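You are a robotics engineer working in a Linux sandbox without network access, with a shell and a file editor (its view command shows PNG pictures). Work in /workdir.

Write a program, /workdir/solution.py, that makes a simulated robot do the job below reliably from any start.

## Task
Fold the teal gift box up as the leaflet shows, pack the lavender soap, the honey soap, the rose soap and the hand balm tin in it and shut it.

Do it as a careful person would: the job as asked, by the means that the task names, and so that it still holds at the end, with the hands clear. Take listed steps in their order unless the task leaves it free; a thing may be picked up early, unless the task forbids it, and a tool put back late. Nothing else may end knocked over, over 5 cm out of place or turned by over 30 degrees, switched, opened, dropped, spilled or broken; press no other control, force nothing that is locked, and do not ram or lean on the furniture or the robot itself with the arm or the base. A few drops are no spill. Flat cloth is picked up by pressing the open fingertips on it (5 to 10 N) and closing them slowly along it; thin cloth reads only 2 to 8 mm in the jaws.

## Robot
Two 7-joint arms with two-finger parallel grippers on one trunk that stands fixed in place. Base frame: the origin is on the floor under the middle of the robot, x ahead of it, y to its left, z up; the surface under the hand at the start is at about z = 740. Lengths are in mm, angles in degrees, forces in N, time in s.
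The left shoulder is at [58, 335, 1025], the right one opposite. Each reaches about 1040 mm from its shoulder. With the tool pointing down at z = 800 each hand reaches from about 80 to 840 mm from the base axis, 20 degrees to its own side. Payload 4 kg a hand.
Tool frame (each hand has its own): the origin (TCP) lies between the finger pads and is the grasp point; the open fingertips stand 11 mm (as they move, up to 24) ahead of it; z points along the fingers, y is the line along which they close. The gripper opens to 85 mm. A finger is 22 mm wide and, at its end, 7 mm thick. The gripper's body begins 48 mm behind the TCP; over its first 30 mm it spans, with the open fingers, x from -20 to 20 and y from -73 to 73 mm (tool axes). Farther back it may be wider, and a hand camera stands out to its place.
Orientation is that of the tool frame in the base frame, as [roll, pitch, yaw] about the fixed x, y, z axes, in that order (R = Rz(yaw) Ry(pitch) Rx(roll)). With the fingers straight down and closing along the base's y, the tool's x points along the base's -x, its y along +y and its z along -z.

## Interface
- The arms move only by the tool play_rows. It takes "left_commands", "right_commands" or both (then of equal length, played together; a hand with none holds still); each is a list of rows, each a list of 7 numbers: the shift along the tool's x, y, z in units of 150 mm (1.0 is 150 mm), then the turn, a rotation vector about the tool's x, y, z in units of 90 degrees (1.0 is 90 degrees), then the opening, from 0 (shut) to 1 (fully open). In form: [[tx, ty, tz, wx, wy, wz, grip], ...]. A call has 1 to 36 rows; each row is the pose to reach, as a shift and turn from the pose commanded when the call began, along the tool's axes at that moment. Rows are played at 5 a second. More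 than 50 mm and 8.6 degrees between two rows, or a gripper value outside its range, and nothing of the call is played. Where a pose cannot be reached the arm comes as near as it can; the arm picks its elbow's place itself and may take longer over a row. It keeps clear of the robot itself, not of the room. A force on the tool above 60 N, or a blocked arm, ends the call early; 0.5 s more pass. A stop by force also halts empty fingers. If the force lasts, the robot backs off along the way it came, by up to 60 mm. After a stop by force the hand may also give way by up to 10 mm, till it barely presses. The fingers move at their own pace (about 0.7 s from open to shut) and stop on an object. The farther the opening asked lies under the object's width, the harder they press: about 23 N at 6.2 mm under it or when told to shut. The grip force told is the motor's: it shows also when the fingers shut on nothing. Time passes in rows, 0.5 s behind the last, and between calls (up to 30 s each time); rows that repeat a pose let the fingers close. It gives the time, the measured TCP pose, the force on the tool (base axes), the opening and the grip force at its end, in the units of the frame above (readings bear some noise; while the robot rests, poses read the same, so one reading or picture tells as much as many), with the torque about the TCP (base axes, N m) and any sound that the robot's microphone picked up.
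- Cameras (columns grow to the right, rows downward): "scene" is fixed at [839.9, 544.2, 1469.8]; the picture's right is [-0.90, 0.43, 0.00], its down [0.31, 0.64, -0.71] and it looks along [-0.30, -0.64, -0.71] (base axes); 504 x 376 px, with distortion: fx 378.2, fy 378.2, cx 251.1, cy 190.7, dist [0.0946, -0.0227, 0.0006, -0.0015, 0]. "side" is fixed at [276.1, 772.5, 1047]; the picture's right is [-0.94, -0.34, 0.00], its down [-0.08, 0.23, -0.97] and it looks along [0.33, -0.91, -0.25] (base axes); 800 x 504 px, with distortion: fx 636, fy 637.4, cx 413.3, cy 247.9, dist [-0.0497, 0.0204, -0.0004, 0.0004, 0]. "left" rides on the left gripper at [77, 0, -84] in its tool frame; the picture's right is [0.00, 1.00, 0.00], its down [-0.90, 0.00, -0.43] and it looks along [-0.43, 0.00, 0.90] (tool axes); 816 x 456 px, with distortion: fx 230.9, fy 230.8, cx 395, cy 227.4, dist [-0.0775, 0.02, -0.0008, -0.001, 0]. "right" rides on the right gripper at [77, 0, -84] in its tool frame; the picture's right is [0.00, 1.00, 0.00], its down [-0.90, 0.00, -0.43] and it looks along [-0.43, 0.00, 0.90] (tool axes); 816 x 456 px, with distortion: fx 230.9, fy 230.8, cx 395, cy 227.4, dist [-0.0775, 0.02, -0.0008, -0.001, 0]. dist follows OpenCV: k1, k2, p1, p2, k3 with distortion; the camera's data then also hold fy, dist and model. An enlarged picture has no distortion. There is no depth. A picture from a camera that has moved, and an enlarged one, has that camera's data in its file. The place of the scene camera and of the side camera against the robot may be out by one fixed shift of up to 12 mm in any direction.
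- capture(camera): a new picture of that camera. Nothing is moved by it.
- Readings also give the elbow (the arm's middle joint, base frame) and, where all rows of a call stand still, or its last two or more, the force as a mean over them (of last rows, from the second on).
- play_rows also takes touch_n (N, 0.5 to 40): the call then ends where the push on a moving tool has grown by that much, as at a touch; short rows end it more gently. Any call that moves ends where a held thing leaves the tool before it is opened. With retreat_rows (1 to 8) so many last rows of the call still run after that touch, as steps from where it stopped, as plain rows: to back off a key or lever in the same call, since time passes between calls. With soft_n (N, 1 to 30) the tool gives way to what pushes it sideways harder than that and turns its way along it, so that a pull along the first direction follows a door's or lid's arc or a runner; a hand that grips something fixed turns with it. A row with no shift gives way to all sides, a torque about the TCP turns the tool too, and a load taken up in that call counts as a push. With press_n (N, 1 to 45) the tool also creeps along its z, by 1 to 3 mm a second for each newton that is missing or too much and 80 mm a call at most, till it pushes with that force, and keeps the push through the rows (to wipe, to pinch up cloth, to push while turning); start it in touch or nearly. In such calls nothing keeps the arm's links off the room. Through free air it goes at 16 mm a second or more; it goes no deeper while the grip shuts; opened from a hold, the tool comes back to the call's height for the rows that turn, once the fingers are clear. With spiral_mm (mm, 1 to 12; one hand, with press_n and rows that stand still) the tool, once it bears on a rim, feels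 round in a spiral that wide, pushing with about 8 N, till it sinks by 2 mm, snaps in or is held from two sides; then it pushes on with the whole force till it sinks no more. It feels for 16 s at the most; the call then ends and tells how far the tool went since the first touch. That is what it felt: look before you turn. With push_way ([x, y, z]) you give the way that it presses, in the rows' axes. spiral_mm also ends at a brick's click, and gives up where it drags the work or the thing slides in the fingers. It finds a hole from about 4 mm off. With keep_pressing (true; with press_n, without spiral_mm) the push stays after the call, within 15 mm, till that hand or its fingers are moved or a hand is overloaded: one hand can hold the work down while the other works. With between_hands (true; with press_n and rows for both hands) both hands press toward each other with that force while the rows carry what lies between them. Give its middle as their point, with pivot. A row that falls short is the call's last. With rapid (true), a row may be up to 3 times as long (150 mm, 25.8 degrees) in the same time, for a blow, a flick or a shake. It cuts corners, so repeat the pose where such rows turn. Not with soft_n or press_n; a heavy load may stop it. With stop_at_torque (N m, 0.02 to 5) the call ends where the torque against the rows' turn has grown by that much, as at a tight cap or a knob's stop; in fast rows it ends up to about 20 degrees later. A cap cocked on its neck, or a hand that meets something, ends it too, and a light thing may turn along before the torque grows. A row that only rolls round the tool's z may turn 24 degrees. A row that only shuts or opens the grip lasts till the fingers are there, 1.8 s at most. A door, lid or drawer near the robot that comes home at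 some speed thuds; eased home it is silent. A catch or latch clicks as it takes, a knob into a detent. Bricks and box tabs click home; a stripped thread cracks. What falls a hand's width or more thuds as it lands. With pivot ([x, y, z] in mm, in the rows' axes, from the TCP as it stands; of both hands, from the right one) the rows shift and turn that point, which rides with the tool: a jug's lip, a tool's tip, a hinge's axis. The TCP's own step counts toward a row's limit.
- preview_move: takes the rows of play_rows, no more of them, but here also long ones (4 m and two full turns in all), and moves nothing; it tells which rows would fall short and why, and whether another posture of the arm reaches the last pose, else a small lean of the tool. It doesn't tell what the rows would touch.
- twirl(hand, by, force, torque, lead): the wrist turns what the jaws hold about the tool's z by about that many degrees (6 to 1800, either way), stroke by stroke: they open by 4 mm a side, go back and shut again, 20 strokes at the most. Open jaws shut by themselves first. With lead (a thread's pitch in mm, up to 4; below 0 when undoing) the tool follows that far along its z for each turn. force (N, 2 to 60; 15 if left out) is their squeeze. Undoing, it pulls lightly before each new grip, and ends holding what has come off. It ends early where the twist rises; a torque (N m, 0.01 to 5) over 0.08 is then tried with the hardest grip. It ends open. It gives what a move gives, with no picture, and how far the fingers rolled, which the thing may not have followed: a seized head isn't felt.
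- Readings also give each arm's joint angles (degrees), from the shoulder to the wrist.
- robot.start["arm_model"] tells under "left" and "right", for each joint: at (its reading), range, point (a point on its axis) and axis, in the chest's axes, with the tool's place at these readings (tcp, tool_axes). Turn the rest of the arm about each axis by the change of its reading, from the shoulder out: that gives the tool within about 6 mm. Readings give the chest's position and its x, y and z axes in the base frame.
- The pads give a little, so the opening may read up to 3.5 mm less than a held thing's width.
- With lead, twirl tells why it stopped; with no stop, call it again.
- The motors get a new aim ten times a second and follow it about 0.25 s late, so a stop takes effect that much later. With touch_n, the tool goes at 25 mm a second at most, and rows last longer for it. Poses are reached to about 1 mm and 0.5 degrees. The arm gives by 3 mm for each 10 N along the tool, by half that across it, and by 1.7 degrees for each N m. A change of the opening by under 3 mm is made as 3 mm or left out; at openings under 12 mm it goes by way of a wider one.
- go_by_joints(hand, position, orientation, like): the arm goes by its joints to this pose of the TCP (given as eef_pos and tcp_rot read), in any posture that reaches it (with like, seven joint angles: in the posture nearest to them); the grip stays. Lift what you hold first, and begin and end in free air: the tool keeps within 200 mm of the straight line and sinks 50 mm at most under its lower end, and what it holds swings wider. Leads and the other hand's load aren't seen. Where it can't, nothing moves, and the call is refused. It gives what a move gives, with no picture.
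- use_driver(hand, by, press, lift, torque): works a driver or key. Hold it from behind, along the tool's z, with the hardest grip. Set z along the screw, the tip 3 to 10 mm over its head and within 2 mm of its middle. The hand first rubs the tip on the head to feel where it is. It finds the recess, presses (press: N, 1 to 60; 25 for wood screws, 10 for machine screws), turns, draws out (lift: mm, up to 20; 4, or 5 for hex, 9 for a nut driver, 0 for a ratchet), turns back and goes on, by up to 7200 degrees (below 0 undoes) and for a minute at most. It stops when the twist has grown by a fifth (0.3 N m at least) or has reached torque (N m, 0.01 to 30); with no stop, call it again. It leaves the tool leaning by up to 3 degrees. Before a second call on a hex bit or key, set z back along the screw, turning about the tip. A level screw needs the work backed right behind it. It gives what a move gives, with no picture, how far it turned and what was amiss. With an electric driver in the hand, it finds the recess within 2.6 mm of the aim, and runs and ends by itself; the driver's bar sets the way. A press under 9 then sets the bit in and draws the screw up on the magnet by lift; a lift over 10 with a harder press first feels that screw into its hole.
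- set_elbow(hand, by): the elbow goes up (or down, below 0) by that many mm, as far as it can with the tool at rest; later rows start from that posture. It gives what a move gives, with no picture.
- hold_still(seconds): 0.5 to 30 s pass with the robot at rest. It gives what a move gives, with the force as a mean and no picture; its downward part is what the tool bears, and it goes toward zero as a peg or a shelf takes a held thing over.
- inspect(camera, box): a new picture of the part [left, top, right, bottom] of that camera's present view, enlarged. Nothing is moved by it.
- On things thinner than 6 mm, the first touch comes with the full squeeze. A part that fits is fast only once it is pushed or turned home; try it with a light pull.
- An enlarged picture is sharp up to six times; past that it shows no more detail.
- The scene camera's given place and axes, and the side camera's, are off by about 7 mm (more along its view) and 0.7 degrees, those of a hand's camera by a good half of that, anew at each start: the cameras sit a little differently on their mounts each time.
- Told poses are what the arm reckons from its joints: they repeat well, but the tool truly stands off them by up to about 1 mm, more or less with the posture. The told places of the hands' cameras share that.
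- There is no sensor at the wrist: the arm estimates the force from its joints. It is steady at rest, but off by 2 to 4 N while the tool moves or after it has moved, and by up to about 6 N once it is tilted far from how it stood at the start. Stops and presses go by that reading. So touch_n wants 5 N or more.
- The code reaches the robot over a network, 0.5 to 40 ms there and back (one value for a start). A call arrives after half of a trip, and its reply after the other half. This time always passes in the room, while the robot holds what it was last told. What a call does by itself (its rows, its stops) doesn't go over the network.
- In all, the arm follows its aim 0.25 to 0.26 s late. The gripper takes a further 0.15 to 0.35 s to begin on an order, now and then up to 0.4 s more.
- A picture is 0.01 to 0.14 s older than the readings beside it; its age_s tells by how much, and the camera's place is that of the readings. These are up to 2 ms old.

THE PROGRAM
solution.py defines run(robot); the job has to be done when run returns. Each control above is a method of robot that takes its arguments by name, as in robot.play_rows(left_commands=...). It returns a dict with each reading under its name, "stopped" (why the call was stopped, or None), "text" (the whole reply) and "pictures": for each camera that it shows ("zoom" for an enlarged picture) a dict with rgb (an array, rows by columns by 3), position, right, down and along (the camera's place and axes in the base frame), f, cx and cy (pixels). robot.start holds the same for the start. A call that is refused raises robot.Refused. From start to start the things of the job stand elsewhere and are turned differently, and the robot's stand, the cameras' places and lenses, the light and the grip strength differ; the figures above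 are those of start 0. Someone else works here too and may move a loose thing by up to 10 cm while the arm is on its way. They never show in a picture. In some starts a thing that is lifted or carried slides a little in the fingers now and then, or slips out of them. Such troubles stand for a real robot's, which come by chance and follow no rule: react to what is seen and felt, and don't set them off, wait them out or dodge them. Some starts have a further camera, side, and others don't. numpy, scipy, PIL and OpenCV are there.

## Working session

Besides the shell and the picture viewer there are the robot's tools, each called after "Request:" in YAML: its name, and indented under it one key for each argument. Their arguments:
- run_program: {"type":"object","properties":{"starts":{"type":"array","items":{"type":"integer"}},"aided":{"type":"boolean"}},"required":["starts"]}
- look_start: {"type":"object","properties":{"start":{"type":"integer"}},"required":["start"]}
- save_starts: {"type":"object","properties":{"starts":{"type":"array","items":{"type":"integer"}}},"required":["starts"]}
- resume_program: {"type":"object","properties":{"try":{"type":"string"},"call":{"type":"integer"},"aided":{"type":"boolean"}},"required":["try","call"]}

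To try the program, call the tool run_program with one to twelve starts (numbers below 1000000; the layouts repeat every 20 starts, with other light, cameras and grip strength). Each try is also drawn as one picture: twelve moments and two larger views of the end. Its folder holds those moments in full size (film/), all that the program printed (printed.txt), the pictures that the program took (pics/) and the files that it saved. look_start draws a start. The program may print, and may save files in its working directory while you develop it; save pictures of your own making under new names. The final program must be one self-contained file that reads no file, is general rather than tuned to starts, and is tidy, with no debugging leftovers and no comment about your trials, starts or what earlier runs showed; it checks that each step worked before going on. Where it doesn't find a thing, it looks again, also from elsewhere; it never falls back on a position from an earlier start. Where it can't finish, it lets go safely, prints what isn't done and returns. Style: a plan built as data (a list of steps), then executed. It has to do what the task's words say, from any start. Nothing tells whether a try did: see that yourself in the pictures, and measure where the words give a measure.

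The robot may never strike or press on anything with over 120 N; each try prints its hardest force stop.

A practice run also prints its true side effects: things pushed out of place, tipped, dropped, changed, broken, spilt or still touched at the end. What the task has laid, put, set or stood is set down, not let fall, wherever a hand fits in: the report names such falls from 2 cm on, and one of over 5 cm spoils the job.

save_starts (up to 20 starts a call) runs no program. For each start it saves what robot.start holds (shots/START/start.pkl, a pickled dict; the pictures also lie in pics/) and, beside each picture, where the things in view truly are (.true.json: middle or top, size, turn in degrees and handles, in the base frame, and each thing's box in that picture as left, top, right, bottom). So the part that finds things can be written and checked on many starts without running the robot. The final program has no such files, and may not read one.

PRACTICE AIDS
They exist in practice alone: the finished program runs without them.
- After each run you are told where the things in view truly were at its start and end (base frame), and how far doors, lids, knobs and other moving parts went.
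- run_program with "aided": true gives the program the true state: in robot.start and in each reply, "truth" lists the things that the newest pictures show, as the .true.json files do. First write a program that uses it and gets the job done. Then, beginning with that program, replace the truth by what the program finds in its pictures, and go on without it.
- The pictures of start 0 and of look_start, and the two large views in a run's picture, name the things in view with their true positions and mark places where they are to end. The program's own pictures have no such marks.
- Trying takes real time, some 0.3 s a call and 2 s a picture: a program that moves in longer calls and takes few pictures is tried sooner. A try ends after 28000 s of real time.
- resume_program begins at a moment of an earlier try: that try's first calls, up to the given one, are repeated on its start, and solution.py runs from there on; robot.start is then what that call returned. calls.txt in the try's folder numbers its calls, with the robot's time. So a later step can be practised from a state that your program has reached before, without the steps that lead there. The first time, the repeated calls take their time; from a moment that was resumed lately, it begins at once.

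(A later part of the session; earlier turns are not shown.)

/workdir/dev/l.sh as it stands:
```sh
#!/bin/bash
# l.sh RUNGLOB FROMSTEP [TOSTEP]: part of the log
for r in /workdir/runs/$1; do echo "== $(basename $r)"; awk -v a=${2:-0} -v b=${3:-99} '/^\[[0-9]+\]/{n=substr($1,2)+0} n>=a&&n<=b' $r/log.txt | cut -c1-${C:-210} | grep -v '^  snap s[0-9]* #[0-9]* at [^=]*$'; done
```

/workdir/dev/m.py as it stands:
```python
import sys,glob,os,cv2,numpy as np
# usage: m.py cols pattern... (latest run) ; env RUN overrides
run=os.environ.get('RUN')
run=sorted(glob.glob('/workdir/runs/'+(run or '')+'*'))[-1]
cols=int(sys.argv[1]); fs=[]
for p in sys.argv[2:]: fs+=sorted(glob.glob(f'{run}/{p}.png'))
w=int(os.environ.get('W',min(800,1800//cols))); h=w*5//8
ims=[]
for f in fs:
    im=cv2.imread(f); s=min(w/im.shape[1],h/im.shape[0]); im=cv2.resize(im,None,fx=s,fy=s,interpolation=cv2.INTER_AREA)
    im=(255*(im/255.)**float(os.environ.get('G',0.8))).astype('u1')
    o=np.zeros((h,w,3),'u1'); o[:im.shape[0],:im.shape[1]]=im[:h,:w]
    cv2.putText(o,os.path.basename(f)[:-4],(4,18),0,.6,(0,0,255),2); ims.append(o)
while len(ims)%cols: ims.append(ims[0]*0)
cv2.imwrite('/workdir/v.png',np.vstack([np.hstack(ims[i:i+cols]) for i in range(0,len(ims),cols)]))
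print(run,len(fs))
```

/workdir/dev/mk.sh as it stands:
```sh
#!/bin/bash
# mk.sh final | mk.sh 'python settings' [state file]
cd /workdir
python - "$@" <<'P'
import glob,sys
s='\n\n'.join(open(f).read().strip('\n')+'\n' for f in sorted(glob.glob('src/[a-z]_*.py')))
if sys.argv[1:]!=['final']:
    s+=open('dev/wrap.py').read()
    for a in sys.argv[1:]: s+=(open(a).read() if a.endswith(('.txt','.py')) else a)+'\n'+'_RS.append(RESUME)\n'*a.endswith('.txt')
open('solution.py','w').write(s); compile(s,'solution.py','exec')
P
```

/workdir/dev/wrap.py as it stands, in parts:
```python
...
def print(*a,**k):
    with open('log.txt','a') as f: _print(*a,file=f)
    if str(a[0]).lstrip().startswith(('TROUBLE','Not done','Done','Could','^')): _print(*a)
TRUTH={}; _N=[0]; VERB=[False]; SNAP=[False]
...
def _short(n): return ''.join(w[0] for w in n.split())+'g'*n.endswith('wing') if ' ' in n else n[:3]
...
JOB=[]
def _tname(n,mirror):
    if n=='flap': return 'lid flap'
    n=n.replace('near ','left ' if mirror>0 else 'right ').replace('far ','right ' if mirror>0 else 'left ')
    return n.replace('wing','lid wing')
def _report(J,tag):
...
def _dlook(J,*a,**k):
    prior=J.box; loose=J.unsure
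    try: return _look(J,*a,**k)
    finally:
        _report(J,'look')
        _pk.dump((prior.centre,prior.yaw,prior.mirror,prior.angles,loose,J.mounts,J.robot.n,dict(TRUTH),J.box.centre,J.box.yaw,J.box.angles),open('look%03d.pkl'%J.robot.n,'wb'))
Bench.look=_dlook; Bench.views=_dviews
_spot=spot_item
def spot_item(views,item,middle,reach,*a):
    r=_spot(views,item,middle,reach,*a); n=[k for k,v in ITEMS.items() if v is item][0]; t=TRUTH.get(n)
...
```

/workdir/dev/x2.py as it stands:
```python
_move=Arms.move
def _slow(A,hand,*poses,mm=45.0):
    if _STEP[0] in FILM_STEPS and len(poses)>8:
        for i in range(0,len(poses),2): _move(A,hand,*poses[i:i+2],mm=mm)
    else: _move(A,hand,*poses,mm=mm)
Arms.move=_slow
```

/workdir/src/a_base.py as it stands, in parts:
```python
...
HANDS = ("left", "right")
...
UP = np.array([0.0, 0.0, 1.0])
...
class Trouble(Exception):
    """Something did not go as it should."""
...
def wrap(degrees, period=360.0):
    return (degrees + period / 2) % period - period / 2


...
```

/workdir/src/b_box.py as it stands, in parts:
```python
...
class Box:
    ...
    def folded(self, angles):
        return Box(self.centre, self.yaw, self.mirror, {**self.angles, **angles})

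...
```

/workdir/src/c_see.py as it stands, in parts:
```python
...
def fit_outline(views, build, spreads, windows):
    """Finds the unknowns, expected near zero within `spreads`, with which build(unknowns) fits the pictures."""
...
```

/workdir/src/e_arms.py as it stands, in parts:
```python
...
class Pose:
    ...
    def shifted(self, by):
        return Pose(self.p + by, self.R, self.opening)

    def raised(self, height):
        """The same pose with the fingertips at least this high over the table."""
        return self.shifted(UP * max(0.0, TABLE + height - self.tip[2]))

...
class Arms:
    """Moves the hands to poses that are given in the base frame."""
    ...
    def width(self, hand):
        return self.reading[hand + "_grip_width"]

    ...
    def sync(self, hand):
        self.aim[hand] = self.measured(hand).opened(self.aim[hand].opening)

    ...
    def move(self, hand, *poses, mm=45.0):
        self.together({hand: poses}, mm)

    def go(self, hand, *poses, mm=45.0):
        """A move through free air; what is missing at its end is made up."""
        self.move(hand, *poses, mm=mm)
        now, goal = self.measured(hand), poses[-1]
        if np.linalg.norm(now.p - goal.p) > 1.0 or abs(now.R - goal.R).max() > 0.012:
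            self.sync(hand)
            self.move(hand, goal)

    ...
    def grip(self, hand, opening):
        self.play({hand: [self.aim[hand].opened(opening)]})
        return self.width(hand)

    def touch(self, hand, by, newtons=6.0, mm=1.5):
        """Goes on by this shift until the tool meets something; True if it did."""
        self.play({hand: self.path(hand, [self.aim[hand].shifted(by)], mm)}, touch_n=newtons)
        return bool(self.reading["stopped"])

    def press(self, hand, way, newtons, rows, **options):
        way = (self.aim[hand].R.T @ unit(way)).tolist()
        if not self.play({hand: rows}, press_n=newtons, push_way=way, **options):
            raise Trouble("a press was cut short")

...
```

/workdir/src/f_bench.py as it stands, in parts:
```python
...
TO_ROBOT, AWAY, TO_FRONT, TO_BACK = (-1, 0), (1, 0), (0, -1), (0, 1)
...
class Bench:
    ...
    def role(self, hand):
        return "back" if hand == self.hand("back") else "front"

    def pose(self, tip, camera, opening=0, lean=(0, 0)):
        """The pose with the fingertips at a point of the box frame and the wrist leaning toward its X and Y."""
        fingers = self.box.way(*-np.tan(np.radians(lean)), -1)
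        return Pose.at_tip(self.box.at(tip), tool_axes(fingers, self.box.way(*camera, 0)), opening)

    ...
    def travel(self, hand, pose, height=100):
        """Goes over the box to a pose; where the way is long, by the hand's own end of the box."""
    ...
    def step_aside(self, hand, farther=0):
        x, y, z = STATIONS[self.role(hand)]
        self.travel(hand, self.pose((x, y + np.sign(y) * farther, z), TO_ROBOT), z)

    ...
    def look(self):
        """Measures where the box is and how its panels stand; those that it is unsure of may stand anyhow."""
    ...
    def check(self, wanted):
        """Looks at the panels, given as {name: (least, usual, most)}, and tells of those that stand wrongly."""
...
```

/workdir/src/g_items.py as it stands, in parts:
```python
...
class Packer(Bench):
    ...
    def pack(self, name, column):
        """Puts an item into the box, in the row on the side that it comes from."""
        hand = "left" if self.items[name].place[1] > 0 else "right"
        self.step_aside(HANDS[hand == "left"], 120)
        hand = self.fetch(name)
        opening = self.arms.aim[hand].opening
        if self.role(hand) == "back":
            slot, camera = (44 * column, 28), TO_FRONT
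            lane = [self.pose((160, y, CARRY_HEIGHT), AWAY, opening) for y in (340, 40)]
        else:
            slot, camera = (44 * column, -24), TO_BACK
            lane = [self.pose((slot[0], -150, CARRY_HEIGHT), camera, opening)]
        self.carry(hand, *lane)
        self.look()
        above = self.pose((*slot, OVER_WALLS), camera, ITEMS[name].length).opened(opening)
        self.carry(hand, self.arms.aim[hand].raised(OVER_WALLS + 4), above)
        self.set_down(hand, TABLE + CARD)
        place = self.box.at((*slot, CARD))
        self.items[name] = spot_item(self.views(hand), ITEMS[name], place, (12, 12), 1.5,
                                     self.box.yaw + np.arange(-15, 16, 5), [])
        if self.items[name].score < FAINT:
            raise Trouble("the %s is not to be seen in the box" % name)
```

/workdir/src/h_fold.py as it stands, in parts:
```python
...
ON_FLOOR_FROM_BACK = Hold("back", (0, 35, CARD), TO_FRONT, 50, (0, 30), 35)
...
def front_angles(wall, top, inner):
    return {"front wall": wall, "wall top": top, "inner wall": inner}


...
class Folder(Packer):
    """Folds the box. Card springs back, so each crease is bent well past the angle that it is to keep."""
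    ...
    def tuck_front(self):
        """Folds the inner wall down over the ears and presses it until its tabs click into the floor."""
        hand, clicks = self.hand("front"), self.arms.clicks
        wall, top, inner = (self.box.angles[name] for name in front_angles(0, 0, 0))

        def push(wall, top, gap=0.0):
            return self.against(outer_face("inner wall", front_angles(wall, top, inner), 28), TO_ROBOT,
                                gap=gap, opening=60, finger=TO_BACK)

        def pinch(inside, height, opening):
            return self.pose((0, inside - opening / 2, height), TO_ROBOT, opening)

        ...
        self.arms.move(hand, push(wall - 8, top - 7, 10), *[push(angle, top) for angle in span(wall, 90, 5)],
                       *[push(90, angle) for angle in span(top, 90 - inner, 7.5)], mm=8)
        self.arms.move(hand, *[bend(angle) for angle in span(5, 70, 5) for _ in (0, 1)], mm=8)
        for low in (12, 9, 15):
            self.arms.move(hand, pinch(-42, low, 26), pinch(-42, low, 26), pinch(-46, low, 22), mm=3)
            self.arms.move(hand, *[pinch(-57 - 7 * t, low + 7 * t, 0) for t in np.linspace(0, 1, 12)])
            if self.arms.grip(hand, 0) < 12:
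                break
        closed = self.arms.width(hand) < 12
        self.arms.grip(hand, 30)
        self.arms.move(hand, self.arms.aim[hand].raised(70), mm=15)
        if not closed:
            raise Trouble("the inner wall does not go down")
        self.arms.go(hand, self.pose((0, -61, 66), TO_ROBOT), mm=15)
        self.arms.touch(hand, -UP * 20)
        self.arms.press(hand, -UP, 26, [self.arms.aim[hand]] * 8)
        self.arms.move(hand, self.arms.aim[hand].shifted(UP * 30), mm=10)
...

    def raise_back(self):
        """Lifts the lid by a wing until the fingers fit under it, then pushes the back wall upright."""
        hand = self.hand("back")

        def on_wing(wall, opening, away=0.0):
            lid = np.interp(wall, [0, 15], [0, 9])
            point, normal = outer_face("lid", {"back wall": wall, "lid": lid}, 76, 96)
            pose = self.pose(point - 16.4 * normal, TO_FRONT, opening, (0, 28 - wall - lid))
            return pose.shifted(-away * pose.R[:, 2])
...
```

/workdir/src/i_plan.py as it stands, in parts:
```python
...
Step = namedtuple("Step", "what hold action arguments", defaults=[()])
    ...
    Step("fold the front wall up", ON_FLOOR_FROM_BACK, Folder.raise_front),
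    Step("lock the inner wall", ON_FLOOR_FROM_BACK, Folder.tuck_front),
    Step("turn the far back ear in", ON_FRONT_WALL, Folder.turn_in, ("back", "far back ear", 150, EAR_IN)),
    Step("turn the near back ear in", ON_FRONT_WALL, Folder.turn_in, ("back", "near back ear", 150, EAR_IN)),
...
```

```bash
cd /workdir; sed -n 1,222p src/c_see.py
```

```text
# ---------------------------------------------------------------- pictures

def hues(rgb):
    """Two measures of colour and a weak one of brightness; exposure and colour cast only shift them."""
    red, green, blue = cv2.split(np.log(np.asarray(rgb, np.float32) + 25))
    return cv2.merge([1.5 * (red - green), blue - green, 0.15 * green])


class View:
    """A picture without its lens distortion, and the place of the camera that took it."""

    def __init__(self, camera, picture, mount=np.zeros(6)):
        self.camera = camera
        self.K = np.array([[picture["f"], 0, picture["cx"]],
                           [0, picture.get("fy", picture["f"]), picture["cy"]], [0, 0, 1]])
        self.told = vec(*picture["position"]), np.array([picture[axis] for axis in ("right", "down", "along")])
        self.remount(mount)
        rgb = np.ascontiguousarray(picture["rgb"], np.uint8)
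        self.rgb = cv2.undistort(rgb, self.K, vec(*picture.get("dist", [0] * 5))).astype(np.float32)
        red, green, blue = cv2.split(cv2.GaussianBlur(self.rgb, (0, 0), 0.7))
        bright = np.maximum(red, green)
        self.tint = green - red
        teal = (self.tint > 0.15 * (green + red) + 3) & (blue > red)
        bare = ~teal & (bright > 0.33 * np.percentile(bright, 80))
        self.evidence = teal.astype(np.float32) - bare
        label = green - blue > 0.5 * self.tint
        self.plain = (bare | teal & label).astype(np.float32)
        self.table_hues = np.median(hues(self.rgb[::4, ::4])[bare[::4, ::4]], axis=0)

    def remount(self, mount):
        """Corrects the told place by a shift and a turn along the camera's own axes."""
        position, axes = self.told
        self.position = position + mount[:3] @ axes
        self.axes = Rotation.from_rotvec(np.radians(mount[3:])).as_matrix() @ axes

    def depth(self, points):
        return (points - self.position) @ self.axes[2]

    def project(self, points):
        rays = (points - self.position) @ (self.K @ self.axes).T
        return rays[..., :2] / np.maximum(rays[..., 2:], 1.0)

    def on_plane(self, pixels, z):
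        """Where the rays of these pixels meet the height z."""
        rays = np.insert(np.asarray(pixels, float), 2, 1, axis=-1) @ np.linalg.inv(self.K).T @ self.axes
        return self.position + rays * (z - self.position[2]) / np.minimum(rays[..., 2:], -0.02)

    def sample(self, image, pixels):
        return cv2.remap(image, pixels.astype(np.float32), None, cv2.INTER_LINEAR)

    def faces(self, box):
        """For each panel the side that is turned to the camera: its flat corners and its present ones."""
        folds, eye = box.folds(), box.local(self.position)
        for name, panel in PANELS.items():
            R, t = folds[name]
            flat = np.insert(panel.outline, 2, CARD * ((eye - t) @ R[:, 2] > CARD / 2), axis=1)
            yield name, flat, box.at(flat @ R.T + t)

    def draw(self, box, scale=1.0):
        """The pixels that the box would cover."""
        mask = np.zeros([int(n * scale) for n in self.tint.shape], np.uint8)
        folds = box.folds()
        shapes = [corners for _, _, corners in self.faces(box)]
        for name, panel in PANELS.items():
            if box.angles[name] > 5:
                ends = panel.outline[abs((panel.outline - panel.hinge[:2]) @ panel.outward[:2]) < 0.1]
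                flat = np.insert(ends, 2, 0, axis=1)
                own, parent = (flat @ folds[n][0].T + folds[n][1] for n in (name, panel.parent))
                shapes.append(box.at(np.vstack([own, parent[::-1]])))
        for corners in shapes:
            corners = self._in_front(corners)
            if len(corners) > 2:
                pixels = (self.project(corners) + 0.5) * scale - 0.5
                cv2.fillPoly(mask, [np.round(pixels * 8).astype(np.int32)], 1, shift=3)
        return mask

    def _in_front(self, corners):
        depth = self.depth(corners) - 15
        if depth.min() > 0:
            return corners
        kept = []
        for a, b, da, db in zip(corners, np.roll(corners, -1, 0), depth, np.roll(depth, -1)):
            kept += [a] * int(da > 0) + ([a + (b - a) * da / (da - db)] if da * db < 0 else [])
        return np.array(kept)


def match_outline(view, box, window):
    """Points on the box's outline as it would look, each with the edge of teal that lies nearest in the picture."""
    names, flat, points, ahead = [], [], [], []
    for name, corners, placed in view.faces(box):
        for a, b, pa, pb in zip(corners, np.roll(corners, -1, 0), placed, np.roll(placed, -1, 0)):
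            count = int(np.linalg.norm(b - a) / 4)
            for t in (np.arange(1, count) / count if count > 2 else []):
                names.append(name)
                flat.append(a + t * (b - a))
                points.append(pa + t * (pb - pa))
                ahead.append(pa + (t + 0.01) * (pb - pa))
    names, flat, points = np.array(names), np.array(flat), np.array(points)
    pixels = view.project(points)
    normals = (view.project(np.array(ahead)) - pixels)[:, ::-1] * [1, -1]
    normals /= np.linalg.norm(normals, axis=1, keepdims=True) + 1e-9
    covered = view.sample(view.draw(box).astype(np.float32),
                          pixels[:, None] + normals[:, None] * vec(-5, -2.5, 2.5, 5)[:, None])
    normals *= np.where(covered[:, 1] > covered[:, 2], 1, -1)[:, None]
    on_outline = abs(covered @ vec(1, 1, -1, -1)) > 1.7

    offsets = np.arange(-window - 3, window + 3.1, 0.5)
    lines = pixels[:, None] + normals[:, None] * offsets[:, None]
    tint, evidence = view.sample(view.tint, lines), view.sample(view.evidence, lines)
    drop = np.maximum(tint[:, :-2] - tint[:, 2:], 0)
    is_edge = (evidence[:, :-12] > 0.5) & (evidence[:, 12:] < -0.5)
    strength = drop[:, 5:-5] * is_edge * np.exp(-(offsets[6:-6] / window) ** 2)
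    around = strength.argmax(axis=1)[:, None] + np.arange(1, 10)
    weights = np.take_along_axis(drop, around, axis=1) ** 2 + 1e-9
    found = (weights * offsets[1:-1][around]).sum(axis=1) / weights.sum(axis=1)
    keep = on_outline & (strength.max(axis=1) > 0) & (view.depth(points) > 30)
    return names[keep], flat[keep], normals[keep], (pixels + normals * found[:, None])[keep]


def outline_errors(view, box, folds, match):
    names, flat, normals, seen = match
    points = np.zeros_like(flat)
    for name in set(names):
        points[names == name] = flat[names == name] @ folds[name][0].T + folds[name][1]
    return ((view.project(box.at(points)) - seen) * normals).sum(axis=1)


def fit_outline(views, build, spreads, windows):
    """Finds the unknowns, expected near zero within `spreads`, with which build(unknowns) fits the pictures."""
    unknowns, errors = np.zeros(len(spreads)), np.zeros(0)
    for window in windows:
        box = build(unknowns)
        matches = [match_outline(view, box, window) for view in views]

        def measure(values):
            trial = build(values)
            folds = trial.folds()
            return np.concatenate([outline_errors(v, trial, folds, m) for v, m in zip(views, matches)])

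        errors = measure(unknowns)
        slopes = np.column_stack([(measure(unknowns + step) - errors) / 0.01 for step in np.eye(len(spreads)) * 0.01])
        change = np.zeros(len(spreads))
        for _ in range(6):
            weights = 0.25 / (1 + ((errors + slopes @ change) / (window / 4)) ** 2)
            normal = slopes.T @ (slopes * weights[:, None]) + np.diag(spreads ** -2.0)
            change = -np.linalg.solve(normal, slopes.T @ (errors * weights) + unknowns / spreads ** 2)
        unknowns, errors = unknowns + change, errors + slopes @ change
    return unknowns, errors


def agreement(views, box):
    """How much teal the box would explain, less the bare table that it would hide, in pixels."""
    return sum(4.0 * (view.draw(box, 0.5) * view.evidence[::2, ::2][:len(view.tint) // 2, :view.tint.shape[1] // 2]).sum()
               for view in views)


def fit_mounts(views, box):
    """The flat blank's place and the errors of the cameras' mounts, from pictures taken at several poses."""
    cameras = sorted({view.camera for view in views})

    def build(unknowns):
        for view in views:
            view.remount(unknowns[3:].reshape(-1, 6)[cameras.index(view.camera)])
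        return box.moved(vec(*unknowns[:2], 0), unknowns[2])

    spreads = [vec(3, 3, 7, 0.4, 0.4, 0.4) * (1 if camera in HANDS else 2) for camera in cameras]
    unknowns, _ = fit_outline(views, build, np.concatenate([(20, 20, 5), *spreads]), (16, 10, 5, 3, 2))
    return build(unknowns), dict(zip(cameras, unknowns[3:].reshape(-1, 6)))


def fit_box(views, box, loose):
    """The box as the pictures show it near the given place, or None if they show it otherwise."""
    for name in loose:
        trials = [box.folded({name: angle}) for angle in np.append(np.arange(0, 126, 6), box.angles[name])]
        box = max(trials, key=lambda trial: agreement(views, trial) - 8 * abs(trial.angles[name] - box.angles[name]))
    free = [name for name, panel in PANELS.items()
            if panel.parent and (name in loose or box.angles[name] or box.angles[panel.parent])]

    def build(unknowns):
        angles = {name: box.angles[name] + change for name, change in zip(free, unknowns[3:])}
        return box.moved(vec(*unknowns[:2], 0), unknowns[2]).folded(angles)

    unknowns, errors = fit_outline(views, build, vec(10, 10, 3, *[8] * len(free)), (14, 8, 4, 2))
    return build(unknowns) if (abs(errors) < 1.5).sum() > 80 else None


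def table_grid(middle, half, step):
    x, y = np.meshgrid(*[np.arange(-h, h + 1, step) for h in half], indexing="ij")
    return middle + np.stack([x, y, 0 * x], axis=-1)


def search_box(views, box, reach, turns):
    """The best place for the box within `reach` of the given one, among the given turns."""
    step, size = 5.0, 320
    wide = table_grid(box.centre + UP * CARD, (size + reach, size + reach), step)
    narrow = table_grid(box.centre + UP * CARD, (size, size), step)
    best = (-np.inf, box)
    seen = [view.sample(view.evidence, view.project(wide)) for view in views]
    for turned in turns:
        trial = box.moved(turned=turned)
        if max(box.angles.values()) < 1:
            above = trial.local(narrow)[..., :2].astype(np.float32)
            shapes = [cv2.remap(FLAT_SHAPE, above + 320, None, cv2.INTER_LINEAR)] * len(views)
        else:
            shapes = [view.sample(view.draw(trial).astype(np.float32), view.project(narrow)) for view in views]
        scores = sum(cv2.matchTemplate(a, b, cv2.TM_CCORR) for a, b in zip(seen, shapes))
        if scores.max() > best[0]:
            shift = vec(*np.unravel_index(scores.argmax(), scores.shape)) * step - reach
            best = (scores.max(), trial.moved(vec(*shift, 0)))
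    return best[1]


def flat_shape():
    shape = np.zeros((640, 640), np.float32)
    for panel in PANELS.values():
        cv2.fillPoly(shape, [np.round(panel.outline + 320).astype(np.int32)], 1.0)
    return shape


FLAT_SHAPE = flat_shape()
```

```bash
cd /workdir; ls runs/055_start4/state1[012]*; ls runs/055_start6/pics | grep -n "^36[3-6]"; RUN=055_start6 python dev/m.py 2 'pics/36[345]_*' z366_fail; for s in 5 6 7; do C=150 dev/l.sh 055_start$s 10 12; done; dev/mk.sh 'VERBOSE_STEPS=(12,);FILM_STEPS=(12,);FILM_AT=((0,-60,35),300);LAST_STEP=12;TRIES=1' runs/055_start4/state12_176.txt dev/x2.py
```

```text
runs/055_start4/state10_156.txt
runs/055_start4/state11_168.txt
runs/055_start4/state12_176.txt
163:366_left.json
164:366_left.png
/workdir/runs/055_start6 1
== 055_start5
[10] lift the inner wall #119 t=214 wall=271
  look #130 at [517.0 -28.0] 3.6 err [1.6 0.2] 0.6 fw=2/0 wt=7/18 iw=9/-1 fs=80/79 ffe=75/79 fbe=-11/-10
[11] fold the front wall up #130 t=232 wall=294
  look #138 at [516.0 -28.0] 3.4 err [0.9 -0.3] 0.4 fw=52/50 wt=33/34 iw=1/2 fs=78/81 ffe=80/111 nbe=-20/-17 fbe=-14/-10
[12] lock the inner wall #138 t=251 wall=319
   #149 t=286 R[-0.7 -60.9 51.8] F[0 1 2] w0 heard: click, click
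  look #155 at [516.0 -28.0] 3.2 err [1.3 0.8] 0.2 fw=87/89 wt=90/89 iw=90/90 ns=88/89 fs=88/89 nfe=90/90 ffe=90/90 nbe=-16/-17 fbe=-12/-10
== 055_start6
[10] lift the inner wall #141 t=244 wall=290
  look #152 at [447.0 -29.0] 359.7 err [0.4 0.1] -0.3 fw=2/1 wt=11/19 iw=6/-0 fbe=-9/-10
[11] fold the front wall up #152 t=262 wall=312
  look #160 at [447.0 -29.0] 359.6 err [0.2 -0.3] -0.4 fw=51/50 wt=35/36 iw=3/2 ns=83/83 nfe=78/82 ffe=79/112 fbe=-11/-10
[12] lock the inner wall #160 t=282 wall=341
   #171 t=317 R[-0.5 -60.5 51.7] F[0 2 2] w0 heard: click, click
  look #177 at [447.0 -30.0] 359.5 err [0.3 0.3] 0.5 fw=87/89 wt=90/90 iw=90/89 ns=90/89 fs=89/89 nfe=85/90 ffe=90/90 nbe=-16/-17
== 055_start7
[10] lift the inner wall #119 t=219 wall=262
  look #130 at [455.0 -29.0] 360.2 err [0.3 -0.5] 0.2 fw=3/1 wt=11/18 iw=7/-0 ns=83/83 nfe=78/79
[11] fold the front wall up #130 t=237 wall=284
  look #138 at [456.0 -29.0] 360.2 err [0.6 -1.1] 0.2 fw=52/50 wt=33/34 iw=2/2 fs=80/82 nfe=81/81 ffe=80/111 fbe=-11/-9
[12] lock the inner wall #138 t=256 wall=309
   #141 t=276 R[0.7 -55.2 17.4] F[3 -2 0] w24 stopped in row 28 (right hand): the held thing left the tool; the commanded pose is now the measured one
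   #149 t=290 R[0.1 -61.2 51.6] F[0 -1 0] w0 heard: click, click
  look #155 at [456.0 -30.0] 359.8 err [0.5 1.7] -0.2 fw=87/89 wt=90/92 iw=90/88 ns=89/89 fs=89/90 nfe=90/90 ffe=90/90 fbe=-10/-9
```

View /workdir/v.png

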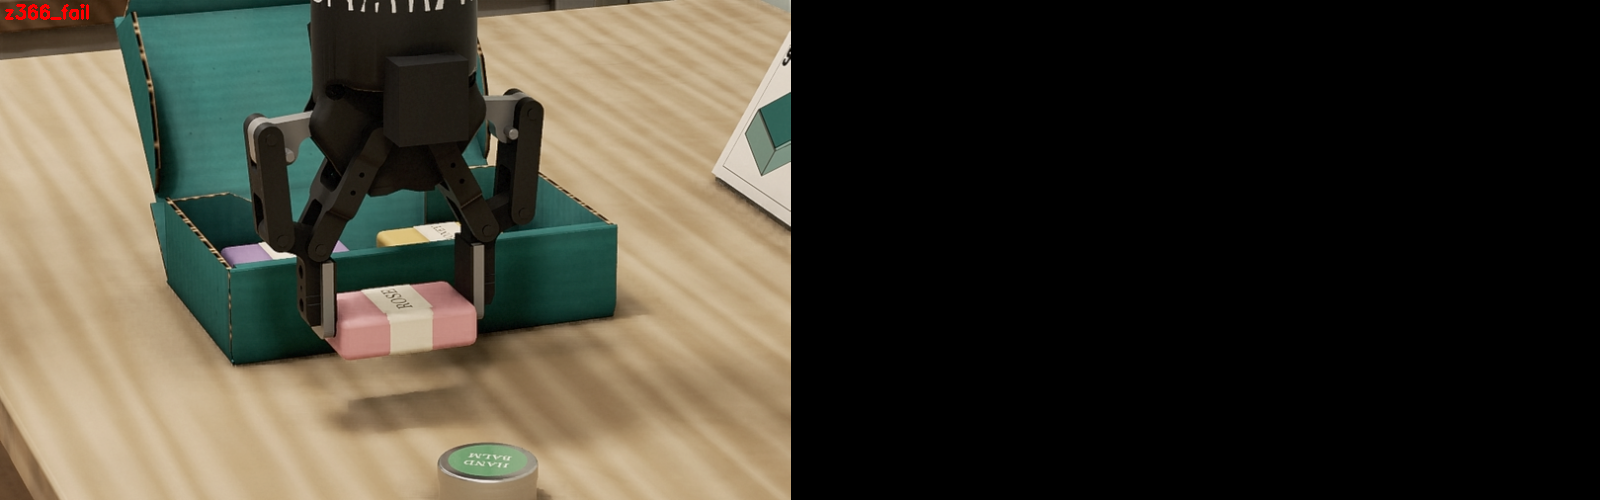

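Request:
resume_program:
  try: "055_start4"
  call: 176
  aided: true

```text
start 4: the program ran to its end; ended at 376 s after 100 calls; force stops 0; side effects: none; picture: runs/056_start4/film.png
truly, at the start (base frame, mm): teal gift box middle [538.0, 34.0, 741.0], turned -23.0 degrees; lavender soap middle [438.0, 329.0, 750.0], turned -137.0 degrees; teal gift box inside top [539.0, 36.0, 743.0], turned -23.0 degrees; honey soap middle [677.0, 379.0, 750.0], turned -11.0 degrees; rose soap middle [469.0, -200.0, 750.0], turned 95.0 degrees; hand balm tin middle [611.0, -381.0, 749.0], turned -115.0 degrees; teal gift box left lid wing middle [502.0, 244.0, 741.0], turned to 0.0 degrees (shut 90.0, open 0.0); teal gift box lid flap middle [638.0, 271.0, 741.0], turned to 0.0 degrees (shut 90.0, open 0.0); teal gift box inner wall middle [482.0, -100.0, 741.0], turned to -0.0 degrees (shut 90.0, open 0.0); teal gift box lid middle [607.0, 196.0, 741.0], turned to -0.0 degrees (shut 90.0, open 0.0); teal gift box wall top middle [493.0, -75.0, 741.0], turned to -0.0 degrees (shut 90.0, open 0.0); teal gift box front wall middle [503.0, -50.0, 741.0], turned to -0.0 degrees (shut 90.0, open 0.0); teal gift box right front ear middle [618.0, -100.0, 741.0], turned to -0.0 degrees (shut 90.0, open 0.0); teal gift box left back ear middle [458.0, 166.0, 741.0], turned to 0.0 degrees (shut 90.0, open 0.0); teal gift box back wall middle [574.0, 118.0, 741.0], turned to -0.0 degrees (shut 90.0, open 0.0); teal gift box right lid wing middle [714.0, 154.0, 741.0], turned to 0.0 degrees (shut 90.0, open 0.0)
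truly, at the end (base frame, mm): teal gift box middle [483.0, -26.0, 742.0], turned 0.0 degrees; lavender soap middle [435.0, 410.0, 750.0], turned 90.0 degrees; teal gift box inside top [483.0, -25.0, 743.0], turned 0.0 degrees; honey soap middle [677.0, 379.0, 750.0], turned -11.0 degrees; rose soap middle [467.0, -290.0, 750.0], turned 89.0 degrees; hand balm tin middle [611.0, -381.0, 749.0], turned -115.0 degrees; teal gift box inner wall middle [483.0, -101.0, 795.0], turned to 74.1 degrees (shut 90.0, open 0.0); teal gift box wall top middle [483.0, -123.0, 783.0], turned to 32.6 degrees (shut 90.0, open 0.0); teal gift box front wall middle [483.0, -108.0, 760.0], turned to 51.7 degrees (shut 90.0, open 0.0); teal gift box left side middle [380.0, -26.0, 766.0], turned to 85.2 degrees (shut 90.0, open 0.0); teal gift box back wall middle [484.0, 65.0, 742.0], turned to 0.2 degrees (shut 90.0, open 0.0); teal gift box left back ear middle [372.0, 63.0, 765.0], turned to -18.9 degrees (shut 90.0, open 0.0); teal gift box right front ear middle [559.0, -94.0, 769.0], turned to 81.9 degrees (shut 90.0, open 0.0); teal gift box right side middle [588.0, -27.0, 765.0], turned to 83.0 degrees (shut 90.0, open 0.0); teal gift box left front ear middle [409.0, -92.0, 768.0], turned to 83.6 degrees (shut 90.0, open 0.0); teal gift box right back ear middle [593.0, 63.0, 765.0], turned to -9.7 degrees (shut 90.0, open 0.0)
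truly, parts that move: teal gift box left lid wing turns from 90 (shut) to 0 (open) degrees: 0 at the start, 0 to 0 on the way, 0 at the end; teal gift box lid flap turns from 90 (shut) to 0 (open) degrees: 0 at the start, 0 to 0 on the way, -0 at the end; teal gift box inner wall turns from 90 (shut) to 0 (open) degrees: -0 at the start, -0 to 126.5 on the way, 74.1 at the end; teal gift box lid turns from 90 (shut) to 0 (open) degrees: -0 at the start, -0.5 to -0 on the way, -0.3 at the end; teal gift box wall top turns from 90 (shut) to 0 (open) degrees: -0 at the start, -0 to 58.4 on the way, 32.6 at the end; teal gift box front wall turns from 90 (shut) to 0 (open) degrees: -0 at the start, -0 to 91.5 on the way, 51.7 at the end; teal gift box right front ear turns from 90 (shut) to 0 (open) degrees: -0 at the start, -25.4 to 138.4 on the way, 81.9 at the end; teal gift box left back ear turns from 90 (shut) to 0 (open) degrees: 0 at the start, -42.6 to 0 on the way, -18.9 at the end
Could not lock the inner wall: the front wall stands at 53 degrees.
   ^ step 12 call #265
Not done: .
```

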